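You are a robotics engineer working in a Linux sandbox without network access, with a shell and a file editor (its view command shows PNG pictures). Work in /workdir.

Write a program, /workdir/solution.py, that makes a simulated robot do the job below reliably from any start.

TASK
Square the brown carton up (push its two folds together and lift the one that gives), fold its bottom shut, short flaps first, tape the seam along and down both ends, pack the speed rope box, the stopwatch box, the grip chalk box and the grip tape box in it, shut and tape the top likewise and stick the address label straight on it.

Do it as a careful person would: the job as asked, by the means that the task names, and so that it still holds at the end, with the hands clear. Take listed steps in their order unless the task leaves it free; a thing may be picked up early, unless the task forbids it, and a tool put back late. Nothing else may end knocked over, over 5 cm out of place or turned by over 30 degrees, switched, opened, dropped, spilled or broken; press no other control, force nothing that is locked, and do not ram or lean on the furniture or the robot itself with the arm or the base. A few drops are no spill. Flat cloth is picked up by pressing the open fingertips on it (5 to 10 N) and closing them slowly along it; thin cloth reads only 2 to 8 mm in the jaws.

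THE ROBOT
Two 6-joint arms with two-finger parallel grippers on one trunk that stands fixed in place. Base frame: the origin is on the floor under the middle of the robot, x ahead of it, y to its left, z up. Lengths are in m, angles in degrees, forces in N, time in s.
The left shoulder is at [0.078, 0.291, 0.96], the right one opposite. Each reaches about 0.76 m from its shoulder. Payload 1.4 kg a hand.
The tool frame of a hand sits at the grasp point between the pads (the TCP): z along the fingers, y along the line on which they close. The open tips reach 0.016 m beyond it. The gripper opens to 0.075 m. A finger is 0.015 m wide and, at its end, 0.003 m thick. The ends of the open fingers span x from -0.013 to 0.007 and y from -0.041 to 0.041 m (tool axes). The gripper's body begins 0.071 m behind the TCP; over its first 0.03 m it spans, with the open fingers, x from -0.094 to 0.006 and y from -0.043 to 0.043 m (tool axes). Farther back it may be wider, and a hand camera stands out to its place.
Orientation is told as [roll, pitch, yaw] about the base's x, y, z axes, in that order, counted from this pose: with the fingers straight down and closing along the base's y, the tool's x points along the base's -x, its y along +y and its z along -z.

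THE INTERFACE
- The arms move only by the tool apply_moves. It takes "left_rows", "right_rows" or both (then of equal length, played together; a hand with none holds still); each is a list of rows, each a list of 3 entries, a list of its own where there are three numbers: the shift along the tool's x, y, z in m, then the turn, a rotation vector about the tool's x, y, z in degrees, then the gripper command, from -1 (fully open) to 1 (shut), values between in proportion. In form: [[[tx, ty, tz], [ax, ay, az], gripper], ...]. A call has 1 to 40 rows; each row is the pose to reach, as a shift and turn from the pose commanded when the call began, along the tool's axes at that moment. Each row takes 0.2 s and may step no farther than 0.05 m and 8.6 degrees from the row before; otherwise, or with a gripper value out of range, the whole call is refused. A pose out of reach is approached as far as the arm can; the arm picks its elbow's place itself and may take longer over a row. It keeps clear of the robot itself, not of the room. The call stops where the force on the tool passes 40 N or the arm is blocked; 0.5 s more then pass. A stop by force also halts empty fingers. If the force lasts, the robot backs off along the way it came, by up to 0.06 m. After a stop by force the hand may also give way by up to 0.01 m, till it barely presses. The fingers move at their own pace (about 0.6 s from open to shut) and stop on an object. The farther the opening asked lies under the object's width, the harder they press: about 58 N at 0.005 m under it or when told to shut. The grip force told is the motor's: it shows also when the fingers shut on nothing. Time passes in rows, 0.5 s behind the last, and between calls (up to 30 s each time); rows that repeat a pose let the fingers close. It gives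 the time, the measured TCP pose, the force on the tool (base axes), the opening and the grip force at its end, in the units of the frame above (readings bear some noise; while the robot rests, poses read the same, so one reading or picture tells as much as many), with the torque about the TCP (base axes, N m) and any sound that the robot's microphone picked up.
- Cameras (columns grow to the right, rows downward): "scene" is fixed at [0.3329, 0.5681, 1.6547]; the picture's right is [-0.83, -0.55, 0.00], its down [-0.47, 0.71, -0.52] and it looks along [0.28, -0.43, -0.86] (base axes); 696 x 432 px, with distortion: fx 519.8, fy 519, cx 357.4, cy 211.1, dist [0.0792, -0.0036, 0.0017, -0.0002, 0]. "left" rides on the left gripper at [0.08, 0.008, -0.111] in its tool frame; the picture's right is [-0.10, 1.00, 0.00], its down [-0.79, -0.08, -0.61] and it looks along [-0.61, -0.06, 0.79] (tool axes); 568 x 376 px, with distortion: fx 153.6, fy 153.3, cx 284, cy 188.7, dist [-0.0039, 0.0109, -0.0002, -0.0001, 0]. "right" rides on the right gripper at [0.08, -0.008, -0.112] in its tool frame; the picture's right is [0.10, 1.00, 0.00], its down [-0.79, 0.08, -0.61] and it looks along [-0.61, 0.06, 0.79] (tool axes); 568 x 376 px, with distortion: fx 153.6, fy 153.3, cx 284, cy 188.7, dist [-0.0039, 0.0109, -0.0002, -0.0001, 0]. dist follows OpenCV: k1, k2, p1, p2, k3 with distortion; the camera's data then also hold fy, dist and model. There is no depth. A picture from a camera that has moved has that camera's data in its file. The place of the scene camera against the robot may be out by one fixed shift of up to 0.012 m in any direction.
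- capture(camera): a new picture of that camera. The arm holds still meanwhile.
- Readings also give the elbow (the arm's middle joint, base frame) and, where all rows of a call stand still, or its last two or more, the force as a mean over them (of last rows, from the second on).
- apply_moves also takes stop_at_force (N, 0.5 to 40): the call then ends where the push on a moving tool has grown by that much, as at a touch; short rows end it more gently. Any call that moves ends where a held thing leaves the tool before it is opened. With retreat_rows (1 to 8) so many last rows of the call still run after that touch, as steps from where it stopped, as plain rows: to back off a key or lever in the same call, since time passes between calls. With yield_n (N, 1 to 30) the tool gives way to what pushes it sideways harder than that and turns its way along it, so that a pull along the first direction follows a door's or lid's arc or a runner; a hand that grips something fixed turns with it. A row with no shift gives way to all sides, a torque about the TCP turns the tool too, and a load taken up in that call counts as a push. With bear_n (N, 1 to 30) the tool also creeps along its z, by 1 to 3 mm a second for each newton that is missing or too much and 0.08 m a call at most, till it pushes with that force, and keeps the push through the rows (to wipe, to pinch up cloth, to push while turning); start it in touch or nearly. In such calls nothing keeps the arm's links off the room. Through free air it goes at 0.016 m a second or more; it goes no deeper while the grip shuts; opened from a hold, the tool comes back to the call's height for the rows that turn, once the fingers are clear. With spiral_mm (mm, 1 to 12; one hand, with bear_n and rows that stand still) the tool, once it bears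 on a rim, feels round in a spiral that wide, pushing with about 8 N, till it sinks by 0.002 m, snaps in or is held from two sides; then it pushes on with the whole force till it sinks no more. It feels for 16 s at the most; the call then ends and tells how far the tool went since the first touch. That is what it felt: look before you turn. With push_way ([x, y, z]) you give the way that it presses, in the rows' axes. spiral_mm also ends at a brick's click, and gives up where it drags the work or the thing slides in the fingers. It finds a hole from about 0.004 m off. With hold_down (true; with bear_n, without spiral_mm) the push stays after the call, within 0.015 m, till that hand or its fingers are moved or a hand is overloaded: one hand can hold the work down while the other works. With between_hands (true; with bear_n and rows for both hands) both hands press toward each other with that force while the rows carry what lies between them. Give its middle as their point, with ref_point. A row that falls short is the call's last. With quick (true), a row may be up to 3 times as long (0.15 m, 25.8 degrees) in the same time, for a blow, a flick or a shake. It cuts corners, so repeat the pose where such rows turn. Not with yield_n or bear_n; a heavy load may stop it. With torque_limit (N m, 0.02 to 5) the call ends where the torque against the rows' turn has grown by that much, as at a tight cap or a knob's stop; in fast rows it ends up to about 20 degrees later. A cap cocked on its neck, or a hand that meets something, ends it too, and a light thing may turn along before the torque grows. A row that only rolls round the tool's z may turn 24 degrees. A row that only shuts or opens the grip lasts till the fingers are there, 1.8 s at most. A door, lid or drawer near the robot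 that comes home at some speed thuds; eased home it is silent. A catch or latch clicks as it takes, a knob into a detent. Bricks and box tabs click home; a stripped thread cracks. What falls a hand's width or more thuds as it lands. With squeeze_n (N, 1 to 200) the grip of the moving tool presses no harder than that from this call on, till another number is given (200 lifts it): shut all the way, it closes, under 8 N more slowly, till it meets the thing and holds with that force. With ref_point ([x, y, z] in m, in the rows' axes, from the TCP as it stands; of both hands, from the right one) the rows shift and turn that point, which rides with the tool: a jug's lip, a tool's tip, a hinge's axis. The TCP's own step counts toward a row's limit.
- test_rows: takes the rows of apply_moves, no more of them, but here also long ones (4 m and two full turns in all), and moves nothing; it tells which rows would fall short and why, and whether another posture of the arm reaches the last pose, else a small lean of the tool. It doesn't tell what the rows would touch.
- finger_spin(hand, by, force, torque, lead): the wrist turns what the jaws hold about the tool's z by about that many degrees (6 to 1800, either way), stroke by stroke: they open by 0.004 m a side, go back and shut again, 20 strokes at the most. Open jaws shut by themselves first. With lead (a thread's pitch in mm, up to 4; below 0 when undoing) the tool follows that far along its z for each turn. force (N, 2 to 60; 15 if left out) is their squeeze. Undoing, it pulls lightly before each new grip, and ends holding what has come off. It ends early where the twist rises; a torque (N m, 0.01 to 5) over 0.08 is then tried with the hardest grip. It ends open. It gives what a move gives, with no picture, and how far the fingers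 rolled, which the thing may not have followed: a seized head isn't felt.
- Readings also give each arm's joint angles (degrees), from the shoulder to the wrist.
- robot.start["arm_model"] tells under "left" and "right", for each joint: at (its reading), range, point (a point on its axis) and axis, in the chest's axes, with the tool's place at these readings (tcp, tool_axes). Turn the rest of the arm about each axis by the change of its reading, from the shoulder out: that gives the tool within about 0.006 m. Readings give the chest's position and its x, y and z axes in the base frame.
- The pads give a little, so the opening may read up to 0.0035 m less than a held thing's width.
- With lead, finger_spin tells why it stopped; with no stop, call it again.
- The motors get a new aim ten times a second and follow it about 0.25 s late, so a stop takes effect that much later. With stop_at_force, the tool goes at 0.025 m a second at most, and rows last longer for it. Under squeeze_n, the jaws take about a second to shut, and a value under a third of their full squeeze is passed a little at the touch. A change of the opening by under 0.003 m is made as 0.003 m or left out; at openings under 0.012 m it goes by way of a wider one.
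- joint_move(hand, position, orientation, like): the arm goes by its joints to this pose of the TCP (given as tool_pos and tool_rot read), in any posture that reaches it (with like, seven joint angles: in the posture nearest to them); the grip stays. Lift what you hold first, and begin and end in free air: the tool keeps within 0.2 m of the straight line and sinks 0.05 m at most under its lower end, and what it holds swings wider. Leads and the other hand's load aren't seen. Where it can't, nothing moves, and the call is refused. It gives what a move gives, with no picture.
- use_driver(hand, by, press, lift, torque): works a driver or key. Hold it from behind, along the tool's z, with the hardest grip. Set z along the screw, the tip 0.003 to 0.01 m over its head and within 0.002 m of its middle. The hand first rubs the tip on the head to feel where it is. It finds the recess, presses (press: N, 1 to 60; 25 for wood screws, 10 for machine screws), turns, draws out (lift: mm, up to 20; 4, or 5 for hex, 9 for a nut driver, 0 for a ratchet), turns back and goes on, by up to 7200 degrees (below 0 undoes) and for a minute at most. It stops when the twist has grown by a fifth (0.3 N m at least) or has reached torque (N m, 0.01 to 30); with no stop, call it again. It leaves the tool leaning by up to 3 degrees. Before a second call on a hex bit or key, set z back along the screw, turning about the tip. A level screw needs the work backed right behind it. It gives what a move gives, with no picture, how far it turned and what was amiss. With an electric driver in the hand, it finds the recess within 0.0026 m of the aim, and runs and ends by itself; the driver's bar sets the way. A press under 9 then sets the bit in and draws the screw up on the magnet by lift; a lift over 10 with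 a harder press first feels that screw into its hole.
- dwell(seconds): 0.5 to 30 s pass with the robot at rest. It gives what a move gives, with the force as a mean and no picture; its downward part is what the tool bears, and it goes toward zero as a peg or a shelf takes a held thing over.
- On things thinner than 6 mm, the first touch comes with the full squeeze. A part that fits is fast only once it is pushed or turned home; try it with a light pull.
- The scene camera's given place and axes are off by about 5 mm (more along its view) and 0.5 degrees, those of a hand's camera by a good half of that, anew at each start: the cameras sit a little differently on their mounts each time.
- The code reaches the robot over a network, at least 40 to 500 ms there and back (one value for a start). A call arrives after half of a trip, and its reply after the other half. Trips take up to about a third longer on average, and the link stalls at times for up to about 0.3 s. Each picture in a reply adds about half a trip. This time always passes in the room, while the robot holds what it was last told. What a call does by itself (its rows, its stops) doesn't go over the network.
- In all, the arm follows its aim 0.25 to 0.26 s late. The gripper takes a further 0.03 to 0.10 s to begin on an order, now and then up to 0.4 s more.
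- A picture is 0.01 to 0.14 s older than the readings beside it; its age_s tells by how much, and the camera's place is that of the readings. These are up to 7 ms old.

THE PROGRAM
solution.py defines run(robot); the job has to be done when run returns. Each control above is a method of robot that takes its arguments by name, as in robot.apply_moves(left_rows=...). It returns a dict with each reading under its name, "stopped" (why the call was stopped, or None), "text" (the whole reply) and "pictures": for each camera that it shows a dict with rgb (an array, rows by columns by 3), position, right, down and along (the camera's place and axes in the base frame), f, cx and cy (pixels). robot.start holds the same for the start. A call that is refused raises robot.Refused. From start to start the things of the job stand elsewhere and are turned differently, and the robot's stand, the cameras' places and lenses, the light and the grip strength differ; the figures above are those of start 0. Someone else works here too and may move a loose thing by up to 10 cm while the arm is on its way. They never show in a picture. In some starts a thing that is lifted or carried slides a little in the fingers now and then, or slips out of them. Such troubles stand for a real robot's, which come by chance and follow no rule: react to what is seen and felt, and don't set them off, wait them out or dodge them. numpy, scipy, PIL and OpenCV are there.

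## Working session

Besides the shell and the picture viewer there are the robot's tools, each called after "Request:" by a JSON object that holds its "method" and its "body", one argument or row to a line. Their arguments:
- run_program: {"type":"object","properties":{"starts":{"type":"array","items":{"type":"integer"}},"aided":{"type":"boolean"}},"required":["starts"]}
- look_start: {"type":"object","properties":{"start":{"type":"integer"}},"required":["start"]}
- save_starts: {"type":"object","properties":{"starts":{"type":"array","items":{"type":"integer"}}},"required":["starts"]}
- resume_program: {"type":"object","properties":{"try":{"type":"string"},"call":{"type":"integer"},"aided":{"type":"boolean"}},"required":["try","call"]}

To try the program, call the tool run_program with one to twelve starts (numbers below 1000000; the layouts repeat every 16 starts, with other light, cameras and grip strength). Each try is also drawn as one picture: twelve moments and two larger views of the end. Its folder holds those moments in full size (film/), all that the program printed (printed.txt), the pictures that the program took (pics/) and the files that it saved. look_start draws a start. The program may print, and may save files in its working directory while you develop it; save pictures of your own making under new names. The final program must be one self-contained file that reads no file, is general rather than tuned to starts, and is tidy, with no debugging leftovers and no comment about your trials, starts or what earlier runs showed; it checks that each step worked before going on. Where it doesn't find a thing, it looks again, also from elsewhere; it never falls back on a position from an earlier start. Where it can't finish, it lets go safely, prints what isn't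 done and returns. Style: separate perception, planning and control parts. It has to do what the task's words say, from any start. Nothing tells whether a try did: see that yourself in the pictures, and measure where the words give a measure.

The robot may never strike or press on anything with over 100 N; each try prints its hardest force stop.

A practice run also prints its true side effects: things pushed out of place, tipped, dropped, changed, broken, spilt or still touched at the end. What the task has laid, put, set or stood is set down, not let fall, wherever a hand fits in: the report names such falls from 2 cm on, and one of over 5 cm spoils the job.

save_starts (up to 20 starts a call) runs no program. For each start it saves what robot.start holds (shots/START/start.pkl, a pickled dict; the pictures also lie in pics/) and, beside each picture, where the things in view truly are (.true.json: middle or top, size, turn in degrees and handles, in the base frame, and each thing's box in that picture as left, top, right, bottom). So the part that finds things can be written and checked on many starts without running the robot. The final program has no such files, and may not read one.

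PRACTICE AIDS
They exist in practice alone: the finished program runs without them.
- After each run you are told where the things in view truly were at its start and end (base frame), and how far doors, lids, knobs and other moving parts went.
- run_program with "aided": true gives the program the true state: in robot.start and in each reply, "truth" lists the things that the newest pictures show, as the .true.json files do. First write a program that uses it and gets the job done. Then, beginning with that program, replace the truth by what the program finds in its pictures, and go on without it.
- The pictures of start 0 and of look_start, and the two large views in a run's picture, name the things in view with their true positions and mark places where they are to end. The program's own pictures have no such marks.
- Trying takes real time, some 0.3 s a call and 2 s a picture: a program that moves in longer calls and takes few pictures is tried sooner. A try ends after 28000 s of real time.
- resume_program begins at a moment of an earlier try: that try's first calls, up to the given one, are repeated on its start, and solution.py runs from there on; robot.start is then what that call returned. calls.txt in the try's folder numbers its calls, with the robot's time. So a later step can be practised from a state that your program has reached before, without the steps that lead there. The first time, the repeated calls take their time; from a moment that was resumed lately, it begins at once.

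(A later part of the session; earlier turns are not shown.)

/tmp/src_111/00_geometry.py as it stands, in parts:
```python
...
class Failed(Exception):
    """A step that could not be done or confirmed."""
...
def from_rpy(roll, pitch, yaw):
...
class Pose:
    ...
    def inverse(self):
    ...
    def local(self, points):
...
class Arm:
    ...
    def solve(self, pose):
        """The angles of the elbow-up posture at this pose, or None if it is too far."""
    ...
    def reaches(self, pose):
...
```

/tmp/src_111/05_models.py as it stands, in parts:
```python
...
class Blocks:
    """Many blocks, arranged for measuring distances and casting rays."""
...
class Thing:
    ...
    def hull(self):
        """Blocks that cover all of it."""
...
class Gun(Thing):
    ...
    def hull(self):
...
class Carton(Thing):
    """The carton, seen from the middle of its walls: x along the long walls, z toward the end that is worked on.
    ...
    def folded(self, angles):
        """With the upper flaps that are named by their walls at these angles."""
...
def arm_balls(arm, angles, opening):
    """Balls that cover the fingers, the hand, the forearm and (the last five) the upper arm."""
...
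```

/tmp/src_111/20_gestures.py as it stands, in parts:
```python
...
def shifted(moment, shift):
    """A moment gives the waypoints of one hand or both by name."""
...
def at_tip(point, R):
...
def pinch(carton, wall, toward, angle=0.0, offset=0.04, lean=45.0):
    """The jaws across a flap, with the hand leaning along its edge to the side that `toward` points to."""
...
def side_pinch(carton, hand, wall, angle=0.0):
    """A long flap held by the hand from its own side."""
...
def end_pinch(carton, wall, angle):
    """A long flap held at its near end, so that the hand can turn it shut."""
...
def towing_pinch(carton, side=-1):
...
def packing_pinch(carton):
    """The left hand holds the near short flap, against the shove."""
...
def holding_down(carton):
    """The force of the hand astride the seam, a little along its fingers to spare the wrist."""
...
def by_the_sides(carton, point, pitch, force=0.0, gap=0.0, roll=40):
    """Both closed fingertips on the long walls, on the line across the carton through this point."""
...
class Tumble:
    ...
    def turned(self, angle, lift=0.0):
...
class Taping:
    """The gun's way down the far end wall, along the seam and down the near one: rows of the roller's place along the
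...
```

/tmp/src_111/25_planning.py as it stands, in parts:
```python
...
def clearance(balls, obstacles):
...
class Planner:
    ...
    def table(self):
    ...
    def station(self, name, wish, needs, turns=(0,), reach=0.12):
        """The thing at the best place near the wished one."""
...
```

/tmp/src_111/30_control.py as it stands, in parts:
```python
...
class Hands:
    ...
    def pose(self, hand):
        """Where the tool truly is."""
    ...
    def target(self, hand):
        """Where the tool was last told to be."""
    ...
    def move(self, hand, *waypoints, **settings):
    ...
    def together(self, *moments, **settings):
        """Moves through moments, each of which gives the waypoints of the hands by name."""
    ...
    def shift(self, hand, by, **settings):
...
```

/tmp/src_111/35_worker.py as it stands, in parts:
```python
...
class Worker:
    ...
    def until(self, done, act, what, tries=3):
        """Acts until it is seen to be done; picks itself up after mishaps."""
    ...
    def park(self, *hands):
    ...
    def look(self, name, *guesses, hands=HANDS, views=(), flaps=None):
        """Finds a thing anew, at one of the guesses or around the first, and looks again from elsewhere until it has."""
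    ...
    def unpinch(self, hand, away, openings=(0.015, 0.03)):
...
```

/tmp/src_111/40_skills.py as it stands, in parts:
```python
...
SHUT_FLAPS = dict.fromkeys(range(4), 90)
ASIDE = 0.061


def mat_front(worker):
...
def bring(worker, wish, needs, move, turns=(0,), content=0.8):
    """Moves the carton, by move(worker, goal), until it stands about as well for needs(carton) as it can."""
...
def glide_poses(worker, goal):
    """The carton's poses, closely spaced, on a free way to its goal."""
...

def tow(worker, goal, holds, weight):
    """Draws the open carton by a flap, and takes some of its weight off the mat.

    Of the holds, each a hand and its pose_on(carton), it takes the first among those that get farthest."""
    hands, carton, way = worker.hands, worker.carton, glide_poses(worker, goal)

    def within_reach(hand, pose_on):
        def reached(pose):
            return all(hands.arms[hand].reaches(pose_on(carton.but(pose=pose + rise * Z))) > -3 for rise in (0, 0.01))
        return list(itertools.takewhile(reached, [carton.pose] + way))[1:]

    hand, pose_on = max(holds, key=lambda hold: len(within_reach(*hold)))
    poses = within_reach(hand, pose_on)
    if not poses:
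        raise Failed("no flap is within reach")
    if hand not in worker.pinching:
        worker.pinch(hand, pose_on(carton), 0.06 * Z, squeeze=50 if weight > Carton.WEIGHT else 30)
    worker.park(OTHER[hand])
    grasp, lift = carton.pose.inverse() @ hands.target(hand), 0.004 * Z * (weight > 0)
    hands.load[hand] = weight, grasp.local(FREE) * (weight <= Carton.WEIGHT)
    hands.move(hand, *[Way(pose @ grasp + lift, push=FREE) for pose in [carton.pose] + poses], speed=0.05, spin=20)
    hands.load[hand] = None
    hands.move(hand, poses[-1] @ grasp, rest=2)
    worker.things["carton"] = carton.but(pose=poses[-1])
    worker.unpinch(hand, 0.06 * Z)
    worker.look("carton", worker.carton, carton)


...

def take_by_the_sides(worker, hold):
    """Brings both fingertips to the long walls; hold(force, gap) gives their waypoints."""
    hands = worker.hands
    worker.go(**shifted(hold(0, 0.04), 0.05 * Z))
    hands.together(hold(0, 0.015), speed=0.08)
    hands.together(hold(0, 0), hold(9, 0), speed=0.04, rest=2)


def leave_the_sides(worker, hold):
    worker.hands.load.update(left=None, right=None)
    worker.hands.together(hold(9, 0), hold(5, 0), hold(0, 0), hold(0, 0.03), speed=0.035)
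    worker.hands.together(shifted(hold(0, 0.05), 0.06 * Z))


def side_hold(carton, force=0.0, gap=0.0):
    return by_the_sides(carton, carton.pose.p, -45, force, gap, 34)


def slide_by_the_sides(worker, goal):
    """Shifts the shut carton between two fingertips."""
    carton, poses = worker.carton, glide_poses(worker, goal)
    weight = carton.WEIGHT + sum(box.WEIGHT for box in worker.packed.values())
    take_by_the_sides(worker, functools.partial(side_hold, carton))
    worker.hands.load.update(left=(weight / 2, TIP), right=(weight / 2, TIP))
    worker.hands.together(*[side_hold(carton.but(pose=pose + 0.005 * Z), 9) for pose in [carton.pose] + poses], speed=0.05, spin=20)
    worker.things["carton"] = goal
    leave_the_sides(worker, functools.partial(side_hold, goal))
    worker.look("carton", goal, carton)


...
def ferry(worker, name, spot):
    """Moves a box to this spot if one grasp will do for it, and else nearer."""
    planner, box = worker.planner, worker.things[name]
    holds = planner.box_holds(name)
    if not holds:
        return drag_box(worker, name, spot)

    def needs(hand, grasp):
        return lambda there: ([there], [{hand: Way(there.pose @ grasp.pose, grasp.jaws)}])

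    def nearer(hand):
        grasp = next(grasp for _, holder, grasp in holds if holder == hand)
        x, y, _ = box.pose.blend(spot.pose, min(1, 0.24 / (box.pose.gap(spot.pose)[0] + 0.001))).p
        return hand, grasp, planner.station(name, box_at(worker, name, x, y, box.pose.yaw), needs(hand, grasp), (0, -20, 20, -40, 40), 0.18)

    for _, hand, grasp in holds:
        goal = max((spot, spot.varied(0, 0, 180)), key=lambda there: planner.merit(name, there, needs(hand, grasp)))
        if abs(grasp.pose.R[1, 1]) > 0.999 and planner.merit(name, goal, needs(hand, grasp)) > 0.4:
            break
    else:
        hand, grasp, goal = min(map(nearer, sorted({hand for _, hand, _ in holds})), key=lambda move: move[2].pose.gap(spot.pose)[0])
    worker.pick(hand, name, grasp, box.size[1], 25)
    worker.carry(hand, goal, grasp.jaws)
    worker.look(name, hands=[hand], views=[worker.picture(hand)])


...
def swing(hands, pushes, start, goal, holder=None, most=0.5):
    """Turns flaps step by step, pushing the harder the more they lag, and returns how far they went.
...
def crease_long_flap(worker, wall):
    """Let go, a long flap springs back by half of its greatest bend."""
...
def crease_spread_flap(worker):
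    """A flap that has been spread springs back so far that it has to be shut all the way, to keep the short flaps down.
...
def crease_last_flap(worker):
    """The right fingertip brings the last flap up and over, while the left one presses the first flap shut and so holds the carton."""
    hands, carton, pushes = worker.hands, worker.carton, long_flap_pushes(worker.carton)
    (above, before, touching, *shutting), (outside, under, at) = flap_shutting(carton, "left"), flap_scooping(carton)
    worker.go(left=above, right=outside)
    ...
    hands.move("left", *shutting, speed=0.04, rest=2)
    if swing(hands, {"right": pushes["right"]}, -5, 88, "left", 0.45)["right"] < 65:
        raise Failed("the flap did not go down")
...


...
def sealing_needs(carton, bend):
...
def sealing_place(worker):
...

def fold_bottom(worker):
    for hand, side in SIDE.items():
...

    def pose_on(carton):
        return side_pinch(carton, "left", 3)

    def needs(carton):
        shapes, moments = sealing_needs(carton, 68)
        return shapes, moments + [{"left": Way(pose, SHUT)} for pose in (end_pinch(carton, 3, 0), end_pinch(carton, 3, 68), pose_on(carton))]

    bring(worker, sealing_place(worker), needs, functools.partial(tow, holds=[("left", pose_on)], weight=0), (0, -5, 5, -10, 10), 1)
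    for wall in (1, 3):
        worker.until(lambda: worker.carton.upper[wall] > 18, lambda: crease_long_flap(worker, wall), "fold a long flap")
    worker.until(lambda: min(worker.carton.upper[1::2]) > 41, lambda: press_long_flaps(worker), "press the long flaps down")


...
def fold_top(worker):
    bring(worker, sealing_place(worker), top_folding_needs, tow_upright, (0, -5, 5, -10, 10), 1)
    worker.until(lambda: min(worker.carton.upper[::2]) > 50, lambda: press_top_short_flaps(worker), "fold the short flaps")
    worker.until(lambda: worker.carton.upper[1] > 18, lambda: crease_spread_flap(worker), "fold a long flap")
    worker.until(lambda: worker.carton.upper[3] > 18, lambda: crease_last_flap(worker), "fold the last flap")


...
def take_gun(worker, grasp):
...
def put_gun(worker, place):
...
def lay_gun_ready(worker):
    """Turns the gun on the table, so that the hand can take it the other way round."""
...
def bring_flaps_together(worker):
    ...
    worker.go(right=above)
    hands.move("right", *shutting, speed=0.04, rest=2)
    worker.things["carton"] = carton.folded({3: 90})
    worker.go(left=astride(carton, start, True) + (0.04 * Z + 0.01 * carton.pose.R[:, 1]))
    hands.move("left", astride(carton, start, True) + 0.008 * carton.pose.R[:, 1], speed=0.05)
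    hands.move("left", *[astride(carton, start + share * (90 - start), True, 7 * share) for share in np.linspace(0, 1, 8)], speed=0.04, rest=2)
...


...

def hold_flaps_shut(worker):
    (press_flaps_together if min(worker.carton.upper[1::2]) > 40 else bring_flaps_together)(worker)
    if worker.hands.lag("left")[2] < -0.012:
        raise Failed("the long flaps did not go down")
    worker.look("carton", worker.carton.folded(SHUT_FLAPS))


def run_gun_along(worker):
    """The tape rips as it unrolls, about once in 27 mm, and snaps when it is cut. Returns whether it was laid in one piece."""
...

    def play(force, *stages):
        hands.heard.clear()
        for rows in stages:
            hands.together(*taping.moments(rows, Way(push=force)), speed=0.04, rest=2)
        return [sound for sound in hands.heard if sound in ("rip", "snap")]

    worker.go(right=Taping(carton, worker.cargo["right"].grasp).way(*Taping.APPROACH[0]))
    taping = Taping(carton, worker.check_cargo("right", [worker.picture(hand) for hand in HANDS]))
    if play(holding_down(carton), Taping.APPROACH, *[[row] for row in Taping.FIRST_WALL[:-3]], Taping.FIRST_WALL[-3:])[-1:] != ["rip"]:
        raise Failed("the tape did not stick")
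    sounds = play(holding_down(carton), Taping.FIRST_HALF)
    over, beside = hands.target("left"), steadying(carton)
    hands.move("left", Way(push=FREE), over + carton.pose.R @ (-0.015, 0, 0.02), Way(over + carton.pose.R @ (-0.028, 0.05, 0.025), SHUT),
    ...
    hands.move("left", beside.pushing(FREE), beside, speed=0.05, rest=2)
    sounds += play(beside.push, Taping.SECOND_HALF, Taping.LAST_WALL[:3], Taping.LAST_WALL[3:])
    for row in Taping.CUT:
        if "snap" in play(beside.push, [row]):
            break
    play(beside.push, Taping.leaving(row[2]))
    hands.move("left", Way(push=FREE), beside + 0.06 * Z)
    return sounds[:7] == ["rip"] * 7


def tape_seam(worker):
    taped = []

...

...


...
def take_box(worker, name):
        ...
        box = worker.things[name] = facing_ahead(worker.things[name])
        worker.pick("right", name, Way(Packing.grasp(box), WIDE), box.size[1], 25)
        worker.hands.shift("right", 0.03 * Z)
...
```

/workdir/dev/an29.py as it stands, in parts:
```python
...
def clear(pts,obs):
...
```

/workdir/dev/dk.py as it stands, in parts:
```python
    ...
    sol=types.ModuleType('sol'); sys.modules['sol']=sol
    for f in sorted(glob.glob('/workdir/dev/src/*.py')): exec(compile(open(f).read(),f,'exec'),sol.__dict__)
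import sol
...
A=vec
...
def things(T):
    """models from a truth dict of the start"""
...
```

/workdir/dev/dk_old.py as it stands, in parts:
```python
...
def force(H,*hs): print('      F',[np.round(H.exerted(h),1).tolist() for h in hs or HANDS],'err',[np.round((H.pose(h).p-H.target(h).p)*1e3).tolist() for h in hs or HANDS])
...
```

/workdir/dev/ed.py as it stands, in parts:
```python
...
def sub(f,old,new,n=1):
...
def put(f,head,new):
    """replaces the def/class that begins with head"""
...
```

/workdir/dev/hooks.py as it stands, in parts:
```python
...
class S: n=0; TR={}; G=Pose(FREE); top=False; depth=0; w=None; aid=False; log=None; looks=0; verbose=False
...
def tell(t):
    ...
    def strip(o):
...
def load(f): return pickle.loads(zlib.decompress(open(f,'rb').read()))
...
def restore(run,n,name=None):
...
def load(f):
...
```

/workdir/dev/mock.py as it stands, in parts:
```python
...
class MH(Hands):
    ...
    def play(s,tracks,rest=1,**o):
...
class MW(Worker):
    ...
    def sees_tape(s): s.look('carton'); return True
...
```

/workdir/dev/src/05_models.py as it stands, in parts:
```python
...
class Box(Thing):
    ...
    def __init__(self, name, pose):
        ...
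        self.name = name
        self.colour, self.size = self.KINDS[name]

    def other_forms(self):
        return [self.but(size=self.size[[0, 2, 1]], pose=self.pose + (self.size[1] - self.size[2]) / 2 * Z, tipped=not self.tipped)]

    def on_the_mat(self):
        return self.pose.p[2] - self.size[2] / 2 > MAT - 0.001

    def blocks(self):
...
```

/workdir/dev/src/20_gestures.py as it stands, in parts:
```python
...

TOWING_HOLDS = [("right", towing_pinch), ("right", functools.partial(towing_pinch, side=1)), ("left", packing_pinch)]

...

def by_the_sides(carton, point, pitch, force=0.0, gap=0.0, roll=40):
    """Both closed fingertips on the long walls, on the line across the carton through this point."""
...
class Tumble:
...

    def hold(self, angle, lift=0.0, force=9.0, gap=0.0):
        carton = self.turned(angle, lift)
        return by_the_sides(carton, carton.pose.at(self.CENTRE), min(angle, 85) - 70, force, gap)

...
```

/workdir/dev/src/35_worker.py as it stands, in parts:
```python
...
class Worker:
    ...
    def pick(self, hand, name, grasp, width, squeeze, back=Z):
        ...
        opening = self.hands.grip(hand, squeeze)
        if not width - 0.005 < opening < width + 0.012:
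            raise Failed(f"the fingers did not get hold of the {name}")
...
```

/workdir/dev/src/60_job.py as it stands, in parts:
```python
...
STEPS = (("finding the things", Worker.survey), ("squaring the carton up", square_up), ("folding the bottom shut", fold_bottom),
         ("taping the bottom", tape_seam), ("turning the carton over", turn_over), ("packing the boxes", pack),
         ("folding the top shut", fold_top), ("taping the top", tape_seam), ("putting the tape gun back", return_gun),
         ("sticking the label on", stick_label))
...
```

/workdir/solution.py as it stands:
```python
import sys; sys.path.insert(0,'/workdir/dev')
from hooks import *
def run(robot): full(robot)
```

```bash
cd /workdir/dev; export OMP_NUM_THREADS=1 OPENBLAS_NUM_THREADS=1; cat > t.py <<'E'
from ed import *
# boxes
sub('05_','''        self.colour, self.size = self.KINDS[name]

''','''        self.colour, self.size = self.KINDS[name]

    @property
    def squeeze(self):
        """The thin card gives from about 22 N on. The long box is held off its middle, and needs the most."""
        return 19 if self.size[0] > 0.1 else 14

''')
sub('40_','grasp, box.size[1], 25)','grasp, box.size[1], box.squeeze)')
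sub('40_','WIDE), box.size[1], 25)','WIDE), box.size[1], box.squeeze)')
sub('35_','width - 0.005 < opening','width - 0.008 < opening')
# holds
sub('20_','''TOWING_HOLDS = [("right", towing_pinch), ("right", functools.partial(towing_pinch, side=1)), ("left", packing_pinch)]''',
'''# A hold gives the hands' waypoints on a carton.
TOWING_HOLDS = [lambda carton: {"right": Way(towing_pinch(carton), SHUT)}, lambda carton: {"right": Way(towing_pinch(carton, 1), SHUT)},
                lambda carton: {"left": Way(packing_pinch(carton), SHUT)}]''')
put('20_','def by_the_sides','''def by_the_sides(carton, point, pitch, roll, force, gap, turn=0):
    """Both closed fingertips on the long walls, on the line across the carton through this point; turned by 90, on the end walls."""
    R, reach = rz(carton.heading + turn), (carton.LENGTH if turn else carton.WIDTH) / 2 + 0.004 + gap
    return {hand: Way(at_tip(point - s * reach * R[:, 1], R @ from_rpy(roll * s, pitch, 0)), SHUT, s * force * R[:, 1])
            for hand, s in SIDE.items()}


def side_hold(carton, share=0.0, gap=0.015, turn=0):
    """The hold by which the shut carton is slid, with a share of its force."""
    return by_the_sides(carton, carton.pose.p, -45, 34, 7.5 * share, gap + 0.002, turn)''')
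sub('20_','''    def hold(self, angle, lift=0.0, force=9.0, gap=0.0):
        carton = self.turned(angle, lift)
        return by_the_sides(carton, carton.pose.at(self.CENTRE), min(angle, 85) - 70, force, gap)''','''    def hold(self, angle, lift=0.0, share=1.0, gap=0.0):
        carton = self.turned(angle, lift)
        return by_the_sides(carton, carton.pose.at(self.CENTRE), min(angle, 85) - 70, 40, 9 * share, gap)''')
put('40_','def tow(','''def farthest_hold(worker, goal, holds):
    """The first of those holds that take the carton farthest toward its goal, and the carton's poses on that way."""
    arms, carton, path = worker.hands.arms, worker.carton, glide_poses(worker, goal)

    def within_reach(hold):
        def reached(pose):
            ways = hold(carton.but(pose=pose))
            return all(arms[hand].reaches(way.pose + rise * Z) > -3 for hand, way in ways.items() for rise in (0, 0.01))
        return list(itertools.takewhile(reached, [carton.pose] + path))[1:]

    hold = max(holds, key=lambda hold: len(within_reach(hold)))
    if not within_reach(hold):
        raise Failed("the carton is out of reach")
    return hold, within_reach(hold)


def tow(worker, goal, holds, weight):
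    """Draws the open carton by a flap, and takes some of its weight off the mat."""
    hands, carton = worker.hands, worker.carton
    hold, poses = farthest_hold(worker, goal, holds)
    (hand, way), = hold(carton).items()
    if hand not in worker.pinching:
        worker.pinch(hand, way.pose, 0.06 * Z, squeeze=50 if weight > Carton.WEIGHT else 30)
    worker.park(OTHER[hand])
    grasp, lift = carton.pose.inverse() @ hands.target(hand), 0.004 * Z * (weight > 0)
    hands.load[hand] = weight, grasp.local(FREE) * (weight <= Carton.WEIGHT)
    hands.move(hand, *[Way(pose @ grasp + lift, push=FREE) for pose in [carton.pose] + poses], speed=0.05, spin=20)
    hands.load[hand] = None
    hands.move(hand, poses[-1] @ grasp, rest=2)
    worker.things["carton"] = carton.but(pose=poses[-1])
    worker.unpinch(hand, 0.06 * Z)
    worker.look("carton", worker.carton, carton)''')
put('40_','def take_by_the_sides','''def take_by_the_sides(worker, hold):
    """Brings both fingertips to the walls; hold(share of the force, gap) gives their waypoints."""
    hands = worker.hands
    worker.go(**shifted(hold(0, 0.04), 0.05 * Z))
    hands.together(hold(0, 0.015), speed=0.08)
    hands.together(hold(0, 0), hold(1, 0), speed=0.04, rest=2)''')
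put('40_','def leave_the_sides','''def leave_the_sides(worker, hold):
    worker.hands.load.update(left=None, right=None)
    worker.hands.together(hold(1, 0), hold(0.55, 0), hold(0, 0), shifted(hold(0, 0.03), FREE), speed=0.035)
    worker.hands.together(shifted(hold(0, 0.05), 0.06 * Z))''')
put('40_','def side_hold','')
put('40_','def slide_by_the_sides','''def slide_by_the_sides(worker, goal):
    """Shifts the shut carton between two fingertips."""
    carton = worker.carton
    hold, poses = farthest_hold(worker, goal, [functools.partial(side_hold, turn=turn) for turn in (0, 90, -90)])
    weight = carton.WEIGHT + sum(box.WEIGHT for box in worker.packed.values())
    take_by_the_sides(worker, functools.partial(hold, carton))
    worker.hands.load.update(left=(weight / 2, TIP), right=(weight / 2, TIP))
    worker.hands.together(*[hold(carton.but(pose=pose + 0.005 * Z), 1, 0) for pose in [carton.pose] + poses], speed=0.05, spin=20)
    worker.things["carton"] = carton.but(pose=poses[-1])
    leave_the_sides(worker, functools.partial(hold, worker.carton))
    worker.look("carton", worker.carton, carton)''')
sub('40_','''    def pose_on(carton):
        return side_pinch(carton, "left", 3)

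    def needs(carton):
        shapes, moments = sealing_needs(carton, 68)
        return shapes, moments + [{"left": Way(pose, SHUT)} for pose in (end_pinch(carton, 3, 0), end_pinch(carton, 3, 68), pose_on(carton))]

    bring(worker, sealing_place(worker), needs, functools.partial(tow, holds=[("left", pose_on)], weight=0), (0, -5, 5, -10, 10), 1)
    for wall in (1, 3):
        worker.until(lambda: worker.carton.upper[wall] > 18, lambda: crease_long_flap(worker, wall), "fold a long flap")
''','''    def hold(carton):
        return {"left": Way(side_pinch(carton, "left", 3), SHUT)}

    def needs(carton):
        shapes, moments = sealing_needs(carton, 68)
        return shapes, moments + [{"left": Way(end_pinch(carton, 3, angle), SHUT)} for angle in (0, 68)] + [hold(carton)]

    bring(worker, sealing_place(worker), needs, functools.partial(tow, holds=[hold], weight=0), SEALING_TURNS, 1)
    crease_bottom_flaps(worker)
''')
sub('40_','''def fold_bottom(worker):''','''def crease_bottom_flaps(worker):
    for wall in (1, 3):
        worker.until(lambda: worker.carton.upper[wall] > 18, lambda: crease_long_flap(worker, wall), "fold a long flap")


def crease_top_flaps(worker):
    worker.until(lambda: worker.carton.upper[1] > 18, lambda: crease_spread_flap(worker), "fold a long flap")
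    worker.until(lambda: worker.carton.upper[3] > 22, lambda: crease_last_flap(worker), "fold the last flap")


def fold_bottom(worker):''')
sub('40_','''    worker.until(lambda: worker.carton.upper[1] > 18, lambda: crease_spread_flap(worker), "fold a long flap")
    worker.until(lambda: worker.carton.upper[3] > 18, lambda: crease_last_flap(worker), "fold the last flap")
''','''    crease_top_flaps(worker)
''')
sub('40_','tow_upright, (0, -5, 5, -10, 10), 1)','tow_upright, SEALING_TURNS, 1)')
sub('40_','''ASIDE = 0.061
''','''ASIDE = 0.061
SEALING_TURNS = 0, -5, 5, -10, 10
''')
sub('40_','''    if swing(hands, {"right": pushes["right"]}, -5, 88, "left", 0.45)["right"] < 65:''','''    if hands.lag("left")[2] > 0.008 or swing(hands, {"right": pushes["right"]}, -5, 88, most=0.45)["right"] < 65:''')
sub('40_','''    hands.move("right", *shutting, speed=0.04, rest=2)
    worker.things["carton"] = carton.folded({3: 90})''','''    hands.move("right", *shutting, speed=0.04, rest=2)
    if np.linalg.norm(hands.lag("right")) > 0.014:
        raise Failed("the fingertip slipped off the flap")
    worker.things["carton"] = carton.folded({3: 90})''')
put('40_','def hold_flaps_shut','''def hold_flaps_shut(worker):
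    (press_flaps_together if min(worker.carton.upper[1::2]) > 40 else bring_flaps_together)(worker)
    held_up = worker.hands.lag("left")[2] < -0.012
    if held_up or min(worker.look("carton", worker.carton.folded(SHUT_FLAPS), flaps={1: (0, 90), 3: (0, 90)}).upper[1::2]) < 78:
        raise Failed("the long flaps did not go down")''')
sub('40_','''        hands.heard.clear()
        for rows in stages:
            hands.together(*taping.moments(rows, Way(push=force)), speed=0.04, rest=2)
        return [sound for sound in hands.heard if sound in ("rip", "snap")]
''','''        for rows in stages:
            hands.together(*taping.moments(rows, Way(push=force)), speed=0.04, rest=2)

    def sounds():
        heard, hands.heard = hands.heard, []
        return [sound for sound in heard if sound in ("rip", "snap")]
''')
sub('40_','''    if play(holding_down(carton), Taping.APPROACH, *[[row] for row in Taping.FIRST_WALL[:-3]], Taping.FIRST_WALL[-3:])[-1:] != ["rip"]:
        raise Failed("the tape did not stick")
    sounds = play(holding_down(carton), Taping.FIRST_HALF)
''','''    sounds()
    play(holding_down(carton), Taping.APPROACH, Taping.FIRST_WALL[:1], Taping.FIRST_WALL[1:])
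    if sounds()[-1:] != ["rip"]:
        raise Failed("the tape did not stick")
    play(holding_down(carton), Taping.FIRST_HALF)
''')
sub('40_','''    sounds += play(beside.push, Taping.SECOND_HALF, Taping.LAST_WALL[:3], Taping.LAST_WALL[3:])
    for row in Taping.CUT:
        if "snap" in play(beside.push, [row]):
            break
''','''    play(beside.push, Taping.SECOND_HALF, Taping.LAST_WALL[:3], Taping.LAST_WALL[3:])
    in_one_piece = sounds()[:7] == ["rip"] * 7
    for row in Taping.CUT:
        play(beside.push, [row])
        if "snap" in sounds():
            break
''')
sub('40_','''    return sounds[:7] == ["rip"] * 7
''','''    return in_one_piece
''')
put('40_','def tape_seam','''def tape_seam(worker, crease_flaps):
    """The tape counts as laid once it has both sounded and looked right."""
    tries, heard, seen = itertools.count(), False, False

    def lay_tape():
        bring(worker, sealing_place(worker), taping_needs, slide_by_the_sides, SEALING_TURNS, 0.6 if next(tries) else 0)
        crease_flaps(worker)
        lay_gun_ready(worker)
        worker.park("right")
        hold_flaps_shut(worker)
        take_gun(worker, GUN_TAPING_GRASP)
        worker.hands.shift("right", 0.06 * Z, rest=2)
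        return run_gun_along(worker)

    def put_gun_down():
        if "right" in worker.cargo:
            worker.park("left")
            put_gun(worker, worker.cargo["right"].origin)

    def act():
        nonlocal heard, seen
        put_gun_down()
        heard = heard or lay_tape()
        put_gun_down()
        heard = seen = heard and worker.sees_tape()

    worker.until(lambda: seen, act, "tape the seam", 5)
    worker.things["carton"] = worker.carton.folded(SHUT_FLAPS).but(taped=True)


def tape_bottom(worker):
    tape_seam(worker, crease_bottom_flaps)


def tape_top(worker):
    tape_seam(worker, crease_top_flaps)''')
sub('60_','("taping the bottom", tape_seam)','("taping the bottom", tape_bottom)')
sub('60_','("taping the top", tape_seam)','("taping the top", tape_top)')
E
python t.py; grep -n "side_hold\|TOWING_HOLDS\|tumble.hold" src/*.py | cut -c1-160; sed -n 1,200p mock.py | head -80
```

```text
src/20_gestures.py:67:TOWING_HOLDS = [lambda carton: {"right": Way(towing_pinch(carton), SHUT)}, lambda carton: {"right": Way(towing_pinch(carton, 1), SHUT)},
src/20_gestures.py:173:def side_hold(carton, share=0.0, gap=0.015, turn=0):
src/40_skills.py:102:    tow(worker, goal, TOWING_HOLDS, 2 if worker.packed else Carton.WEIGHT)
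src/40_skills.py:122:    hold, poses = farthest_hold(worker, goal, [functools.partial(side_hold, turn=turn) for turn in (0, 90, -90)])
src/40_skills.py:751:        moments += [tumble.hold(angle) for angle in (0, 90)]
src/40_skills.py:766:    take_by_the_sides(worker, functools.partial(tumble.hold, 0, 0))
src/40_skills.py:768:    hands.together(*[tumble.hold(angle, 0.012) for angle in (0, 10, 20, 30, 40, 50, 60, 70, 80, 85)], speed=0.06, rest=2)
src/40_skills.py:770:    leave_the_sides(worker, functools.partial(tumble.hold, 90, 0))
src/40_skills.py:916:    return [carton], [laying, side_hold(carton)], worker.planner.room_for([], taking)
"""dry run of the job on a kinematic stand-in for each layout: catches crashes, unreachable poses and near misses"""
import sys,io,contextlib,traceback; sys.path.insert(0,'/workdir/dev')
from dk import *
class Robot:
    class Refused(Exception): pass
    start=pickle.load(open('/workdir/shots/9/start.pkl','rb'))
def caller():
    f=sys._getframe(2)
    while f and not f.f_code.co_filename.endswith('40_skills.py'): f=f.f_back
    return f'{f.f_code.co_name}:{f.f_lineno}' if f else '?'
class MH(Hands):
    def angles(s,h): return s.aim.get(h,HOME)
    def opening(s,h): return max(s.jaws[h],s.width[h])
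    def grip(s,h,squeeze):
        f=sys._getframe(1).f_locals; s.jaws[h]=0; s.width[h]=f.get('width',0.0003 if squeeze==15 else 0.003); return s.width[h]
    def play(s,tracks,rest=1,**o):
        s.heard+=['rip']*3; w=s.w; who=caller(); s.calls+=1; s.rows+=len(list(tracks.values())[0])+rest
        ob={n:Blocks(t.hull()) for n,t in w.things.items() if t and n not in('mat','carton','address label')}; tb=w.planner.table()
        for row in zip(*tracks.values()):
            for h,(q,j,wr) in zip(tracks,row):
                s.aim[h],s.jaws[h],s.push[h]=q,j,wr
                if j>0: s.width[h]=0
            L=w.limbs(); B={h:L[h].balls() for h in HANDS}
            s.note(who,'apart',apart(*B.values())*1e3,0)
            for h in tracks:
                s.note(who,'margin '+h[0],s.arms[h].margin(s.aim[h]),1)
                s.note(who,'table '+h[0],clearance(B[h][-31:],tb)*1e3,5)
                for n,b in ob.items(): s.note(who,n.replace(' box','')+' '+h[0],clearance(B[h] if h not in w.cargo else B[h][-45:],b)*1e3,-3 if any(x in who for x in('ferry','put_in','take_','put_gun','drag_box','shove','part_')) else 3)
    def note(s,who,what,v,lim):
        if v<lim: s.bad[who,what]=min(v,s.bad.get((who,what),99))
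class MW(Worker):
    def __init__(s,k):
        super().__init__(Robot); V,arms,T,W,G=pickle.load(open(f'/workdir/dev/cal/sw{k}.pkl','rb')); o=things(T)
        H=s.hands; H.__class__=MH; H.arms.update(arms); H.w=s; H.width=dict.fromkeys(HANDS,0); H.bad={}; H.calls=H.rows=0; s.pics=0
        for n in Box.KINDS: W[n]=o[n].but(pose=G@o[n].pose)
        s.things.update(W); s.first_seen=dict(W); s.log=[]
        for v in V: s.lens[v.name]=copy.copy(v); s.lens[v.name].clear_to=np.where(v.hidden,0,9).astype(np.float32)
        for h in HANDS: H.aim[h]=PARK
    def picture(s,h):
        s.pics+=1; v=copy.copy(s.lens[h]); v.pose=s.hands.pose(h)@s.hands.arms[h].mount; return v
    def identify(s,name,guesses,*a): return guesses[0]
    def check_cargo(s,h,views): return s.cargo[h].grasp
    def sees_tape(s): s.look('carton'); return True
    def judge_inside(s,c,views,packed):
        f=sys._getframe(2).f_code.co_name; P=dict(packed)
        if f=='shove_rope': P[Packing.ROPE]=P[Packing.ROPE].varied(0,0.042,0)
        if f=='part_boxes': P[Packing.CHALK]=P[Packing.CHALK].varied(0.03,0,0); P[Packing.TAPE]=P[Packing.TAPE].varied(-0.03,0,0)
        return {n:b.but(filled=1) for n,b in P.items()}
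    def recover(s): raise RuntimeError('recover')
_station=Planner.station; _routes=Planner.routes; _holds=Planner.box_holds; LOG=[]
def station(s,name,wish,needs,*a,**k):
    r=_station(s,name,wish,needs,*a,**k); m=s.merit(name,r,needs)
    if m<0.7 and not caller().startswith('make_') or V: LOG.append(f"{caller().split(':')[0][:5]}/{getattr(needs,'__name__','crea')[:4]} {name.split()[-2] if name!='carton' else ''}({r.pose.p[0]:.2f},{r.pose.p[1]:.2f},{r.pose.yaw:.0f}) {m:.1f}")
    return r
def routes(s,l,g):
    p,sl=_routes(s,l,g)
    if sl<-0.008: LOG.append(f'[slack {caller()} {sl*1e3:.0f}]')
    return p,sl
Planner.station=station; Planner.routes=routes
def _logged(n):
    f=getattr(sol,n)
    def g(w,name,spot):
        b=w.things[name].pose.p; LOG.append(f'{n[0].upper()}{"pre" if w.carton.shear<15 else ""}:{name.split()[-2][:4]}({b[0]:.2f},{b[1]:.2f})') if n!='ferry' or w.carton.shear<15 or b[0]>0.62 else 0
        return f(w,name,spot)
    sol.__dict__[n]=g
_logged('ferry'); _logged('drag_box')
V='-v' in sys.argv
if __name__=='__main__':
  for k in eval(sys.argv[1]):
    w=MW(k); t=time.time(); LOG.clear()
    try:
        for what,step in STEPS[1:]: step(w)
        w.finish(); r='ok'
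    except BaseException as e:
        c=e.__context__ or e; tb=traceback.extract_tb(c.__traceback__); r='FAIL '+repr(c)+' '+' < '.join(f'{x.name}:{x.lineno}' for x in tb[::-1][:7])
    print(f'== {k} {r} calls {w.hands.calls} rows {w.hands.rows} pics {w.pics} {time.time()-t:.0f}s'); print('  ',' '.join(LOG))
    print("  ","; ".join(f"{a} {b} {v:.0f}" for (a,b),v in w.hands.bad.items() if not b.startswith('label feeder') and not (a.split(":")[0] in ("put_gun","ferry","shove_rope","part_boxes") and v>-23 and b.split()[0] in ("tape","speed","grip","stopwatch"))),flush=True)
```

```bash
cd /workdir/dev; export OMP_NUM_THREADS=1 OPENBLAS_NUM_THREADS=1; (python mock.py 'range(0,2)' > m1.out 2>&1 &) ; cat > build.py <<'E'
import glob,re,ast,collections,sys
s='\n\n\n'.join(open(f).read().strip('\n') for f in sorted(glob.glob('/workdir/dev/src/*.py')))+'\n'
open(sys.argv[1] if len(sys.argv)>1 else '/tmp/final.py','w').write(s)
t=ast.parse(s); names=collections.Counter(re.findall(r'[A-Za-z_]\w*',re.sub(r'""".*?"""','',s,flags=re.S)))
defs=set()
for n in ast.walk(t):
    if isinstance(n,(ast.FunctionDef,ast.ClassDef)): defs.add(n.name)
    if isinstance(n,(ast.Name,ast.Attribute)) and isinstance(n.ctx,ast.Store): defs.add(n.id if isinstance(n,ast.Name) else n.attr)
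    if isinstance(n,ast.arg): defs.add(n.arg)
    if isinstance(n,ast.alias): defs.add((n.asname or n.name).split('.')[0])
print('unused',sorted(d for d in defs if names[d]<2))
L=s.split('\n'); print(len(L),{k:sum(len(l)>k for l in L) for k in (100,120,130,140,150)})
for n in ast.walk(t):
    if isinstance(n,ast.FunctionDef):
        used=collections.Counter(x.id for x in ast.walk(n) if isinstance(x,ast.Name) and isinstance(x.ctx,ast.Load))
        st={x.id for x in ast.walk(n) if isinstance(x,ast.Name) and isinstance(x.ctx,ast.Store)}|{a.arg for a in n.args.args}
        u=[x for x in st if not used[x] and x not in('_','self','cls')]
        if u: print(n.name,u)
E
python build.py; python -c "import black" ; python -c "import autopep8"; python -c "import yapf"; sed -n 1,40p src/00_geometry.py; sed -n 245,335p src/05_models.py
```

```text
unused ['UPRIGHT', '__matmul__', '__sub__', 'exerted', 'on_level', 'run']
3455 {100: 459, 120: 144, 130: 62, 140: 7, 150: 0}
camera_motions ['view']
identify ['name']
act ['seen']
import contextlib
import copy
import functools
import itertools
import math
import re

import cv2
import numpy as np
from scipy.linalg import block_diag
from scipy.spatial.transform import Rotation

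# =====================================================================================
# Geometry: rotations, the arms' kinematics, cameras
# =====================================================================================

HANDS = ("left", "right")
OTHER, SIDE = {"left": "right", "right": "left"}, {"left": -1, "right": 1}
X, Y, Z = np.eye(3)
FREE = np.zeros(3)
SHUT, WIDE, TIP = 0.0, 0.075, 0.016 * Z
FINGERS_DOWN = np.diag([-1.0, 1.0, -1.0])


class Failed(Exception):
    """A step that could not be done or confirmed."""


def vec(*values):
    return np.array(values, float)


def unit(v):
    return np.asarray(v, float) / np.linalg.norm(v)


def wrap(angle, period=360.0):
    return (angle + period / 2) % period - period / 2


        return self.but(upper=tuple(angles.get(wall, angle) for wall, angle in enumerate(self.upper)))

    @property
    def heading(self):
        """The yaw of its long walls, unless it lies on one of them."""
        return atand(-self.pose.R[0, 1], self.pose.R[1, 1])

    def stands(self):
        return bool(self.pose.R[2, 2] > 0.9)

    def varied(self, x, y, yaw, shear=0, *bends):
        bent = self.folded({wall: self.upper[wall] + bend for wall, bend in enumerate(bends)})
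        return Thing.varied(bent.sheared(self.shear + shear, 3) if shear else bent, x, y, yaw)

    def limp(self):
        """Whether it is an open tube, which may shear."""
        return self.shear > 15 and max(self.lower + self.upper[1::2]) < 20 and min(self.upper[::2]) < 60

    def freedoms(self):
        return (0.008, 0.008, 5, 6 if self.limp() else 1.5) + (0.1 if self.taped else 2,) * 4

    def other_shapes(self):
        shapes = [self.sheared(np.clip(self.shear + change, 4, 140), 3) for change in (-36, -26, -16, -8, 8, 16, 26, 36) if self.limp()]
        return shapes + [shape.varied(*(self.hinge(1).p - shape.hinge(1).p)[:2], 0) for shape in shapes]

    def loose_flaps(self):
        """The ranges in which the upper flaps may be found."""
        return dict.fromkeys(range(4), (-70, 90)) if self.stands() and not self.taped else {}

    def likely_upsets(self):
        """Itself, and how it may lie after a mishap."""
        if abs(self.pose.R[2, 1]) > 0.9:
            return [self] + [self.sheared(shear, 3) for shear in (3.4, 25, 40, 55, 70, 82)]
        return [self]

    def footing(self):
        return np.vstack([wall.corners() for wall in self.blocks()[:4]])

    def surrounds(self, point):
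        return (abs(self.pose.local(point)[:2]) < (self.LENGTH / 2, self.WIDTH / 2)).all()

    def span(self, wall):
        return self.LENGTH if wall % 2 else self.WIDTH

    def flap(self, wall, angle, end=1):
        turned = Pose(Z * self.HINGE[wall] * (end - 1), ry(90 - 90 * end) @ rx(-angle))
        return Block(self.hinge(wall) @ turned @ Pose(Z * self.FLAP / 2), (self.span(wall) - 0.008, self.BOARD, self.FLAP), "card")

    def blocks(self):
        walls = [Block(self.hinge(k) @ Pose(-Z * self.HINGE[k]), (self.span(k), self.BOARD, 2 * self.HINGE[k]), "card")
                 for k in range(4)]
        return (walls + [self.flap(k, angle) for k, angle in enumerate(self.upper)]
                + [self.flap(k, angle, -1) for k, angle in enumerate(self.lower)])


TRUNK = Block(Pose((0, 0, 0.75)), (0.2, 0.53, 0.16))
FINGER_BALLS = np.array([(0, 0.001, 0.012, 0.005), (-0.004, 0.003, 0.0, 0.009), (-0.01, 0.005, -0.018, 0.013),
                         (-0.008, 0.009, -0.04, 0.014), (-0.03, 0.009, -0.04, 0.014), (-0.01, 0.013, -0.062, 0.015),
                         (-0.052, 0.013, -0.062, 0.015)])
BODY_BALLS = np.array([(x, y, -0.087, 0.018) for x in (-0.08, -0.044, -0.01) for y in (-0.043, -0.014, 0.014, 0.043)]
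                      + [(0.085, y, -0.122, 0.026) for y in (-0.008, 0.008)]
                      + [(-0.044, 0, -0.125, 0.034), (-0.08, 0, -0.165, 0.032), (0.035, 0, -0.125, 0.015)])


def placed(balls, pose):
    """Balls are rows of x, y, z and radius."""
    return np.column_stack([pose.at(balls[:, :3]), balls[:, 3]])


def arm_balls(arm, angles, opening):
    """Balls that cover the fingers, the hand, the forearm and (the last five) the upper arm."""
    (shoulder, elbow, wrist, cuff), tool = arm.chain(angles)
    finger, steps = FINGER_BALLS + (0, opening / 2, 0, 0), np.linspace(0, 1, 6)[:, None]
    links = np.vstack([cuff, (cuff + wrist) / 2, wrist + steps * (elbow - wrist), elbow + steps[1:] * (shoulder - elbow)])
    return np.vstack([placed(np.vstack([finger, finger * (1, -1, 1, 1), BODY_BALLS]), tool),
                      np.column_stack([links, [0.042] * 8 + [0.05] * 5])])


def thing_balls(thing):
    """Balls that about cover a thing."""
    rows = []
    for block in thing.hull():
        radius = max(block.half.min(), 0.012)
        points = block.inner_points(1.5 * radius)
        rows.append(np.column_stack([points, np.full(len(points), radius if block.half.min() > 0.005 else 0.005)]))
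        if not isinstance(block, Disc):
            rows.append(np.column_stack([block.corners(), np.zeros(8)]))
    return np.vstack(rows)Traceback (most recent call last):
  File "<string>", line 1, in <module>
    import black
ModuleNotFoundError: No module named 'black'
Traceback (most recent call last):
  File "<string>", line 1, in <module>
    import autopep8
ModuleNotFoundError: No module named 'autopep8'
Traceback (most recent call last):
  File "<string>", line 1, in <module>
    import yapf
ModuleNotFoundError: No module named 'yapf'
```

```bash
cd /workdir/runs; for d in 111_* 106_* ; do s=${d#*start}; grep "FAILED" $d/trace.txt | awk '{n=$1; if(n!=p) print; p=n}' | sed -E "s/^ *([0-9]+) FAILED in /\1 /; s/stopped in row [0-9]+ //; s/ \(hand on.*//; s/\[.*//" | awk -v s=$s '{n=$1; $1=""; k=$0; if(!(k in c)){o[++m]=k; f[k]=n} c[k]++} END{for(i=1;i<=m;i++) print s, f[o[i]], "x" c[o[i]], o[i]}'; done | cut -c1-130; cat ../dev/m1.out
```

```text
35 708 x1  run_gun_along: the tape did not stick
35 732 x2  slide_by_the_sides: (right hand): the arm was blocked; the commanded pose is now the measured one
35 768 x2  run_gun_along: the right hand cannot reach
35 792 x1  slide_by_the_sides: (right hand): the arm was blocked
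35 848 x1  tape_seam: could not tape the seam
37 510 x1  ferry: the stopwatch box has been moved
37 709 x10  slide_by_the_sides: the left hand cannot reach
37 822 x1  tape_seam: could not tape the seam
40 438 x1  ferry: the fingers did not get hold of the speed rope box
41 103 x1  break_open: (right hand): the force on the tool passed its limit at 40 N (the readings are from after the stop); the co
42 515 x8  take_box: the fingers did not get hold of the grip tape box
42 671 x1  pack: could not pack the grip tape box
44 350 x1  put_gun: (right hand): the held thing left the tool; the commanded pose is now the measured one
44 586 x1  take_box: (right hand): the held thing left the tool; the commanded pose is now the measured one
45 805 x5  slide_by_the_sides: (right hand): the arm was blocked
45 859 x1  stick_label: could not move the carton
46 758 x1  slide_by_the_sides: (right hand): the arm was blocked
20 42 x1  ferry: the fingers did not get hold of the stopwatch box
20 54 x1  ferry: the stopwatch box has been moved
24 420 x1  put_in: (right hand): the held thing left the tool; the commanded pose is now the measured one
24 519 x1  ferry: the left hand cannot reach
24 721 x3  run_gun_along: a pose was out of reach
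24 817 x1  tape_seam: could not tape the seam
25 136 x1  stand_on_its_head: (right hand): the held thing left the tool; the commanded pose is now the measured one
25 552 x1  take_box: the fingers did not get hold of the stopwatch box
25 564 x1  take_box: the stopwatch box has been moved
25 658 x1  turn_long_flap: the left hand cannot reach
25 669 x10  slide_by_the_sides: the left hand cannot reach
25 778 x1  tape_seam: could not tape the seam
27 551 x1  ferry: the stopwatch box has been moved
27 731 x1  slide_by_the_sides: (right hand): the arm was blocked; the commanded pose is now the measured one
28 507 x1  ferry: the speed rope box has been moved
28 523 x10  ferry: the fingers met something
28 637 x1  shift_box: could not move the speed rope box
28 796 x1  take_box: the grip tape box has been moved
28 959 x4  slide_by_the_sides: the left hand cannot reach
28 1056 x1  bring_flaps_together: (left hand): the held thing left the tool; the commanded pose is now the measured one
28 1063 x1  slide_by_the_sides: the right hand cannot reach
28 1113 x1  run_gun_along: the tape did not stick
28 1122 x1  tape_seam: could not tape the seam
29 75 x1  break_open: (right hand): the force on the tool passed its limit at 40 N (the readings are from after the stop); the com
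29 654 x1  take_over_flap: the left hand cannot reach
29 681 x3  turn_long_flap: the left hand cannot reach
29 712 x1  tape_seam: could not tape the seam
30 420 x3  shove_rope: the right hand cannot reach
30 476 x7  put_in: the right hand cannot reach
30 538 x1  pack: could not pack the grip chalk box
31 453 x6  ferry: the grip tape box has been moved
31 502 x1  drag_box: the grip tape box has been moved
31 730 x1  run_gun_along: a pose was out of reach
```

```bash
cd /workdir/dev; sleep 60; cat m1.out; cat > t.py <<'E'
from hooks import *
for run,n in (('111_start37',721),('111_start37',707),('106_start25',669),('106_start28',957),('106_start28',1063),('111_start45',799)):
    w=restore(run,n,'slide_by_the_sides'); goal=w.planner.station("carton",sealing_place(w),taping_needs,SEALING_TURNS)
    out=[tell(w.carton)[:30]]
    for k in range(4):
        try: hold,poses=farthest_hold(w,goal,[functools.partial(side_hold,turn=t) for t in (0,90,-90)])
        except Failed as e: out.append(str(e)); break
        w.things['carton']=w.carton.but(pose=poses[-1]); out.append(f"turn {hold.keywords['turn']} -> {tell(w.carton)[:26]}")
        if poses[-1].gap(goal.pose)[0]<0.002: break
    print(run,n,out)
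E
export OMP_NUM_THREADS=1 OPENBLAS_NUM_THREADS=1; python t.py
```

```text
== 0 ok calls 525 rows 5865 pics 114 25s
   F:rope(0.68,0.25) F:chal(0.76,0.11) D:chal(0.76,0.11) F:chal(0.71,0.20)
   
== 1 ok calls 539 rows 5951 pics 116 41s
   Fpre:tape(0.63,-0.08) Fpre:tape(0.56,0.08) lay_g/gun_ tape(0.46,-0.46,46) 0.6
   
111_start37 721 ['(0.552,-0.008,0.772) y-76 zz1.', 'turn 90 -> (0.481,-0.068,0.772) y-47 ', 'turn 0 -> (0.487,-0.080,0.772) y-41 ']
111_start37 707 ['(0.503,-0.051,0.772) y-58 zz1.', 'turn 90 -> (0.481,-0.073,0.772) y-45 ', 'turn 0 -> (0.487,-0.080,0.772) y-41 ']
106_start25 669 ['(0.567,0.022,0.772) y-66 zz1.0', 'turn 90 -> (0.457,-0.036,0.772) y-46 ', 'turn 0 -> (0.502,-0.065,0.772) y-36 ']
106_start28 957 ['(0.495,-0.145,0.772) y-49 zz1.', 'the carton is out of reach']
106_start28 1063 ['(0.368,-0.024,0.772) y-63 zz1.', 'the carton is out of reach']
111_start45 799 ['(0.482,-0.028,0.772) y-30 zz1.', 'turn 0 -> (0.517,-0.020,0.772) y-31 ']
```

```bash
cd /workdir/dev; export OMP_NUM_THREADS=1 OPENBLAS_NUM_THREADS=1; cat > t.py <<'E'
from hooks import *
w=restore('106_start28',957,'slide_by_the_sides'); c=w.carton; A=w.hands.arms
def ok(c,turn,pitch,roll): return min(A[h].reaches(way.pose) for h,way in by_the_sides(c,c.pose.p,pitch,roll,0,0.017,turn).items())>-3
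V=[(0,-45,34),(90,-45,34),(0,-55,25),(90,-55,25),(0,-20,40),(90,-20,40)]
for yaw in (-80,-65,-50,-35,0,25):
    print('yaw',yaw)
    for x in (0.36,0.42,0.48,0.54,0.6):
        print(x,' '.join(''.join(str(i) if ok(c.put(x,y,yaw),v[0]*(1 if yaw<0 else -1),*v[1:]) else '.' for i,v in enumerate(V)) for y in (0.1,0.03,-0.04,-0.11,-0.18,-0.25)))
E
python t.py
```

```text
yaw -80
0.36 .....5 .1...5 .1...5 .1.3.5 .1.3.5 .1.3.5
0.42 .1.3.5 .1.3.5 .1.3.5 .1.3.5 .1.3.5 .1.3.5
0.48 .1.3.5 .1.3.5 .1.3.5 .1.3.5 .1.3.5 .1.3.5
0.54 .1.3.5 .1.3.5 .1.3.5 .1.3.5 .1.3.5 .1.3..
0.6 .1.3.. .1.3.. .1.3.. .1.3.. .1.3.. .1.3..
yaw -65
0.36 ...... ...... ...... ...... .....5 .....5
0.42 .1.3.5 01.3.5 .1.3.5 .123.5 .123.5 .1.3.5
0.48 .1.3.5 .123.5 .123.5 .1.3.5 .1.3.. .1.3..
0.54 .1.3.. .1.3.. .1.3.. .1.3.. .1.3.. .1.3..
0.6 ...3.. .1.3.. .1.3.. ...3.. ...3.. ...3..
yaw -50
0.36 ...... ...... ...... ...... ...... ......
0.42 0123.. 0123.5 0123.5 0123.5 0123.. .123..
0.48 0123.. 0123.. 0123.. .123.. .123.. ...3..
0.54 ..23.. ..23.. ..23.. ...3.. ...3.. ......
0.6 ...... ...... ...... ...... ...... ......
yaw -35
0.36 ...... ...... ...... ...... ...... ....4.
0.42 0.234. 01234. 01234. 01234. 012... 0.2...
0.48 0.23.. 0.23.. 0.23.. 0.23.. 0.23.. 0.2...
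0.54 0.2... 0.2... 0.2... 0.2... ..2... ......
0.6 ..2... ..2... ..2... ..2... ...... ......
yaw 0
0.36 0.2.4. 0.2.4. 0.2.4. 0.2.4. 0.2.4. 0.2.4.
0.42 0.2.4. 0.2.4. 0.2.4. 0.2.4. 0.2.4. 0.2.4.
0.48 0.2.4. 0.2.4. 0.2.4. 0.2.4. 0.2.4. 0.2.4.
0.54 0.2.4. 0.2.4. 0.2.4. 0.2.4. 0.2.4. 0.2...
0.6 0.2.4. 0.2.4. 0.2.4. 0.2.4. 0.2... 0.2...
yaw 25
0.36 ...... ....4. ....4. ....4. ....4. ....4.
0.42 0.2.4. 0.2.4. 0.2.4. 0.234. 0.234. 0.2.4.
0.48 0.2.4. 0.2.4. 0.2.4. 0.2.4. 0.2.4. 0.2...
0.54 0.2... 0.2... 0.2... 0.2... 0.2... 0.2...
0.6 0.2... 0.2... 0.2... 0.2... ..2... ..2...
```

```bash
cd /workdir/dev; export OMP_NUM_THREADS=1 OPENBLAS_NUM_THREADS=1; cat > t.py <<'E'
from hooks import *
w=restore('106_start28',957,'slide_by_the_sides'); c=w.carton.folded(SHUT_FLAPS); A=w.hands.arms
def ok(c,turn,pitch,roll): return min(A[h].reaches(way.pose) for h,way in by_the_sides(c,c.pose.p,pitch,roll,0,0.017,turn).items())>-3
V=[(0,-45,34),(90,-45,34),(0,-58,32),(90,-58,32),(0,-28,34),(90,-28,34)]
for yaw in (-65,-50,-35):
    print('yaw',yaw)
    for x in (0.36,0.42,0.48,0.54,0.6):
        print(x,' '.join(''.join(str(i) if ok(c.put(x,y,yaw),v[0]*(1 if yaw<0 else -1),*v[1:]) else '.' for i,v in enumerate(V)) for y in (0.1,0.03,-0.04,-0.11,-0.18,-0.25)))
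for v in V:
    cc=c.put(0.46,-0.07,-50 if v[0] else -20); r=[]
    for h,way in by_the_sides(cc,cc.pose.p,v[1],v[2],0,0.002,v[0]).items():
        B=arm_balls(A[h],A[h].solve(way.pose),0)[14:]
        r+=[round(clearance(B,w.planner.table())*1e3),round(clearance(B,Blocks(cc.hull()))*1e3)]
    print(v,r)
E
python t.py
```

```text
yaw -65
0.36 ...... ...... ...... ...... ...... ......
0.42 .1.3.5 01.3.5 .123.5 .123.5 .123.5 .1.3.5
0.48 .1.3.5 .1.3.5 .1.3.5 .1.3.5 .1.3.5 .1.3.5
0.54 .1.3.. .1.3.5 .1.3.5 .1.3.. .1.3.. .1.3..
0.6 ...3.. .1.3.. .1.3.. ...3.. ...3.. ......
yaw -50
0.36 ...... ...... ...... ...... ...... ......
0.42 012345 012345 012345 0123.5 0123.5 .1.3.5
0.48 0123.. 0123.. 0123.. .123.. .123.. ...3..
0.54 ...3.. ...3.. ...3.. ...3.. ...... ......
0.6 ...... ...... ...... ...... ...... ......
yaw -35
0.36 ...... ...... ...... ...... ...... ....4.
0.42 0.2.4. 01234. 01234. 01234. 01.34. 0.....
0.48 0.234. 0.234. 0.234. 0.2.4. 0.2... 0.2...
0.54 0.2... 0.2... 0.2... 0.2... ..2... ......
0.6 ..2... ..2... ..2... ...... ...... ......
(0, -45, 34) [42, 26, 43, 26]
(90, -45, 34) [61, 28, 42, 28]
(0, -58, 32) [13, 11, 14, 11]
(90, -58, 32) [40, 15, 13, 14]
(0, -28, 34) [82, 41, 82, 41]
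(90, -28, 34) [91, 43, 82, 42]
```

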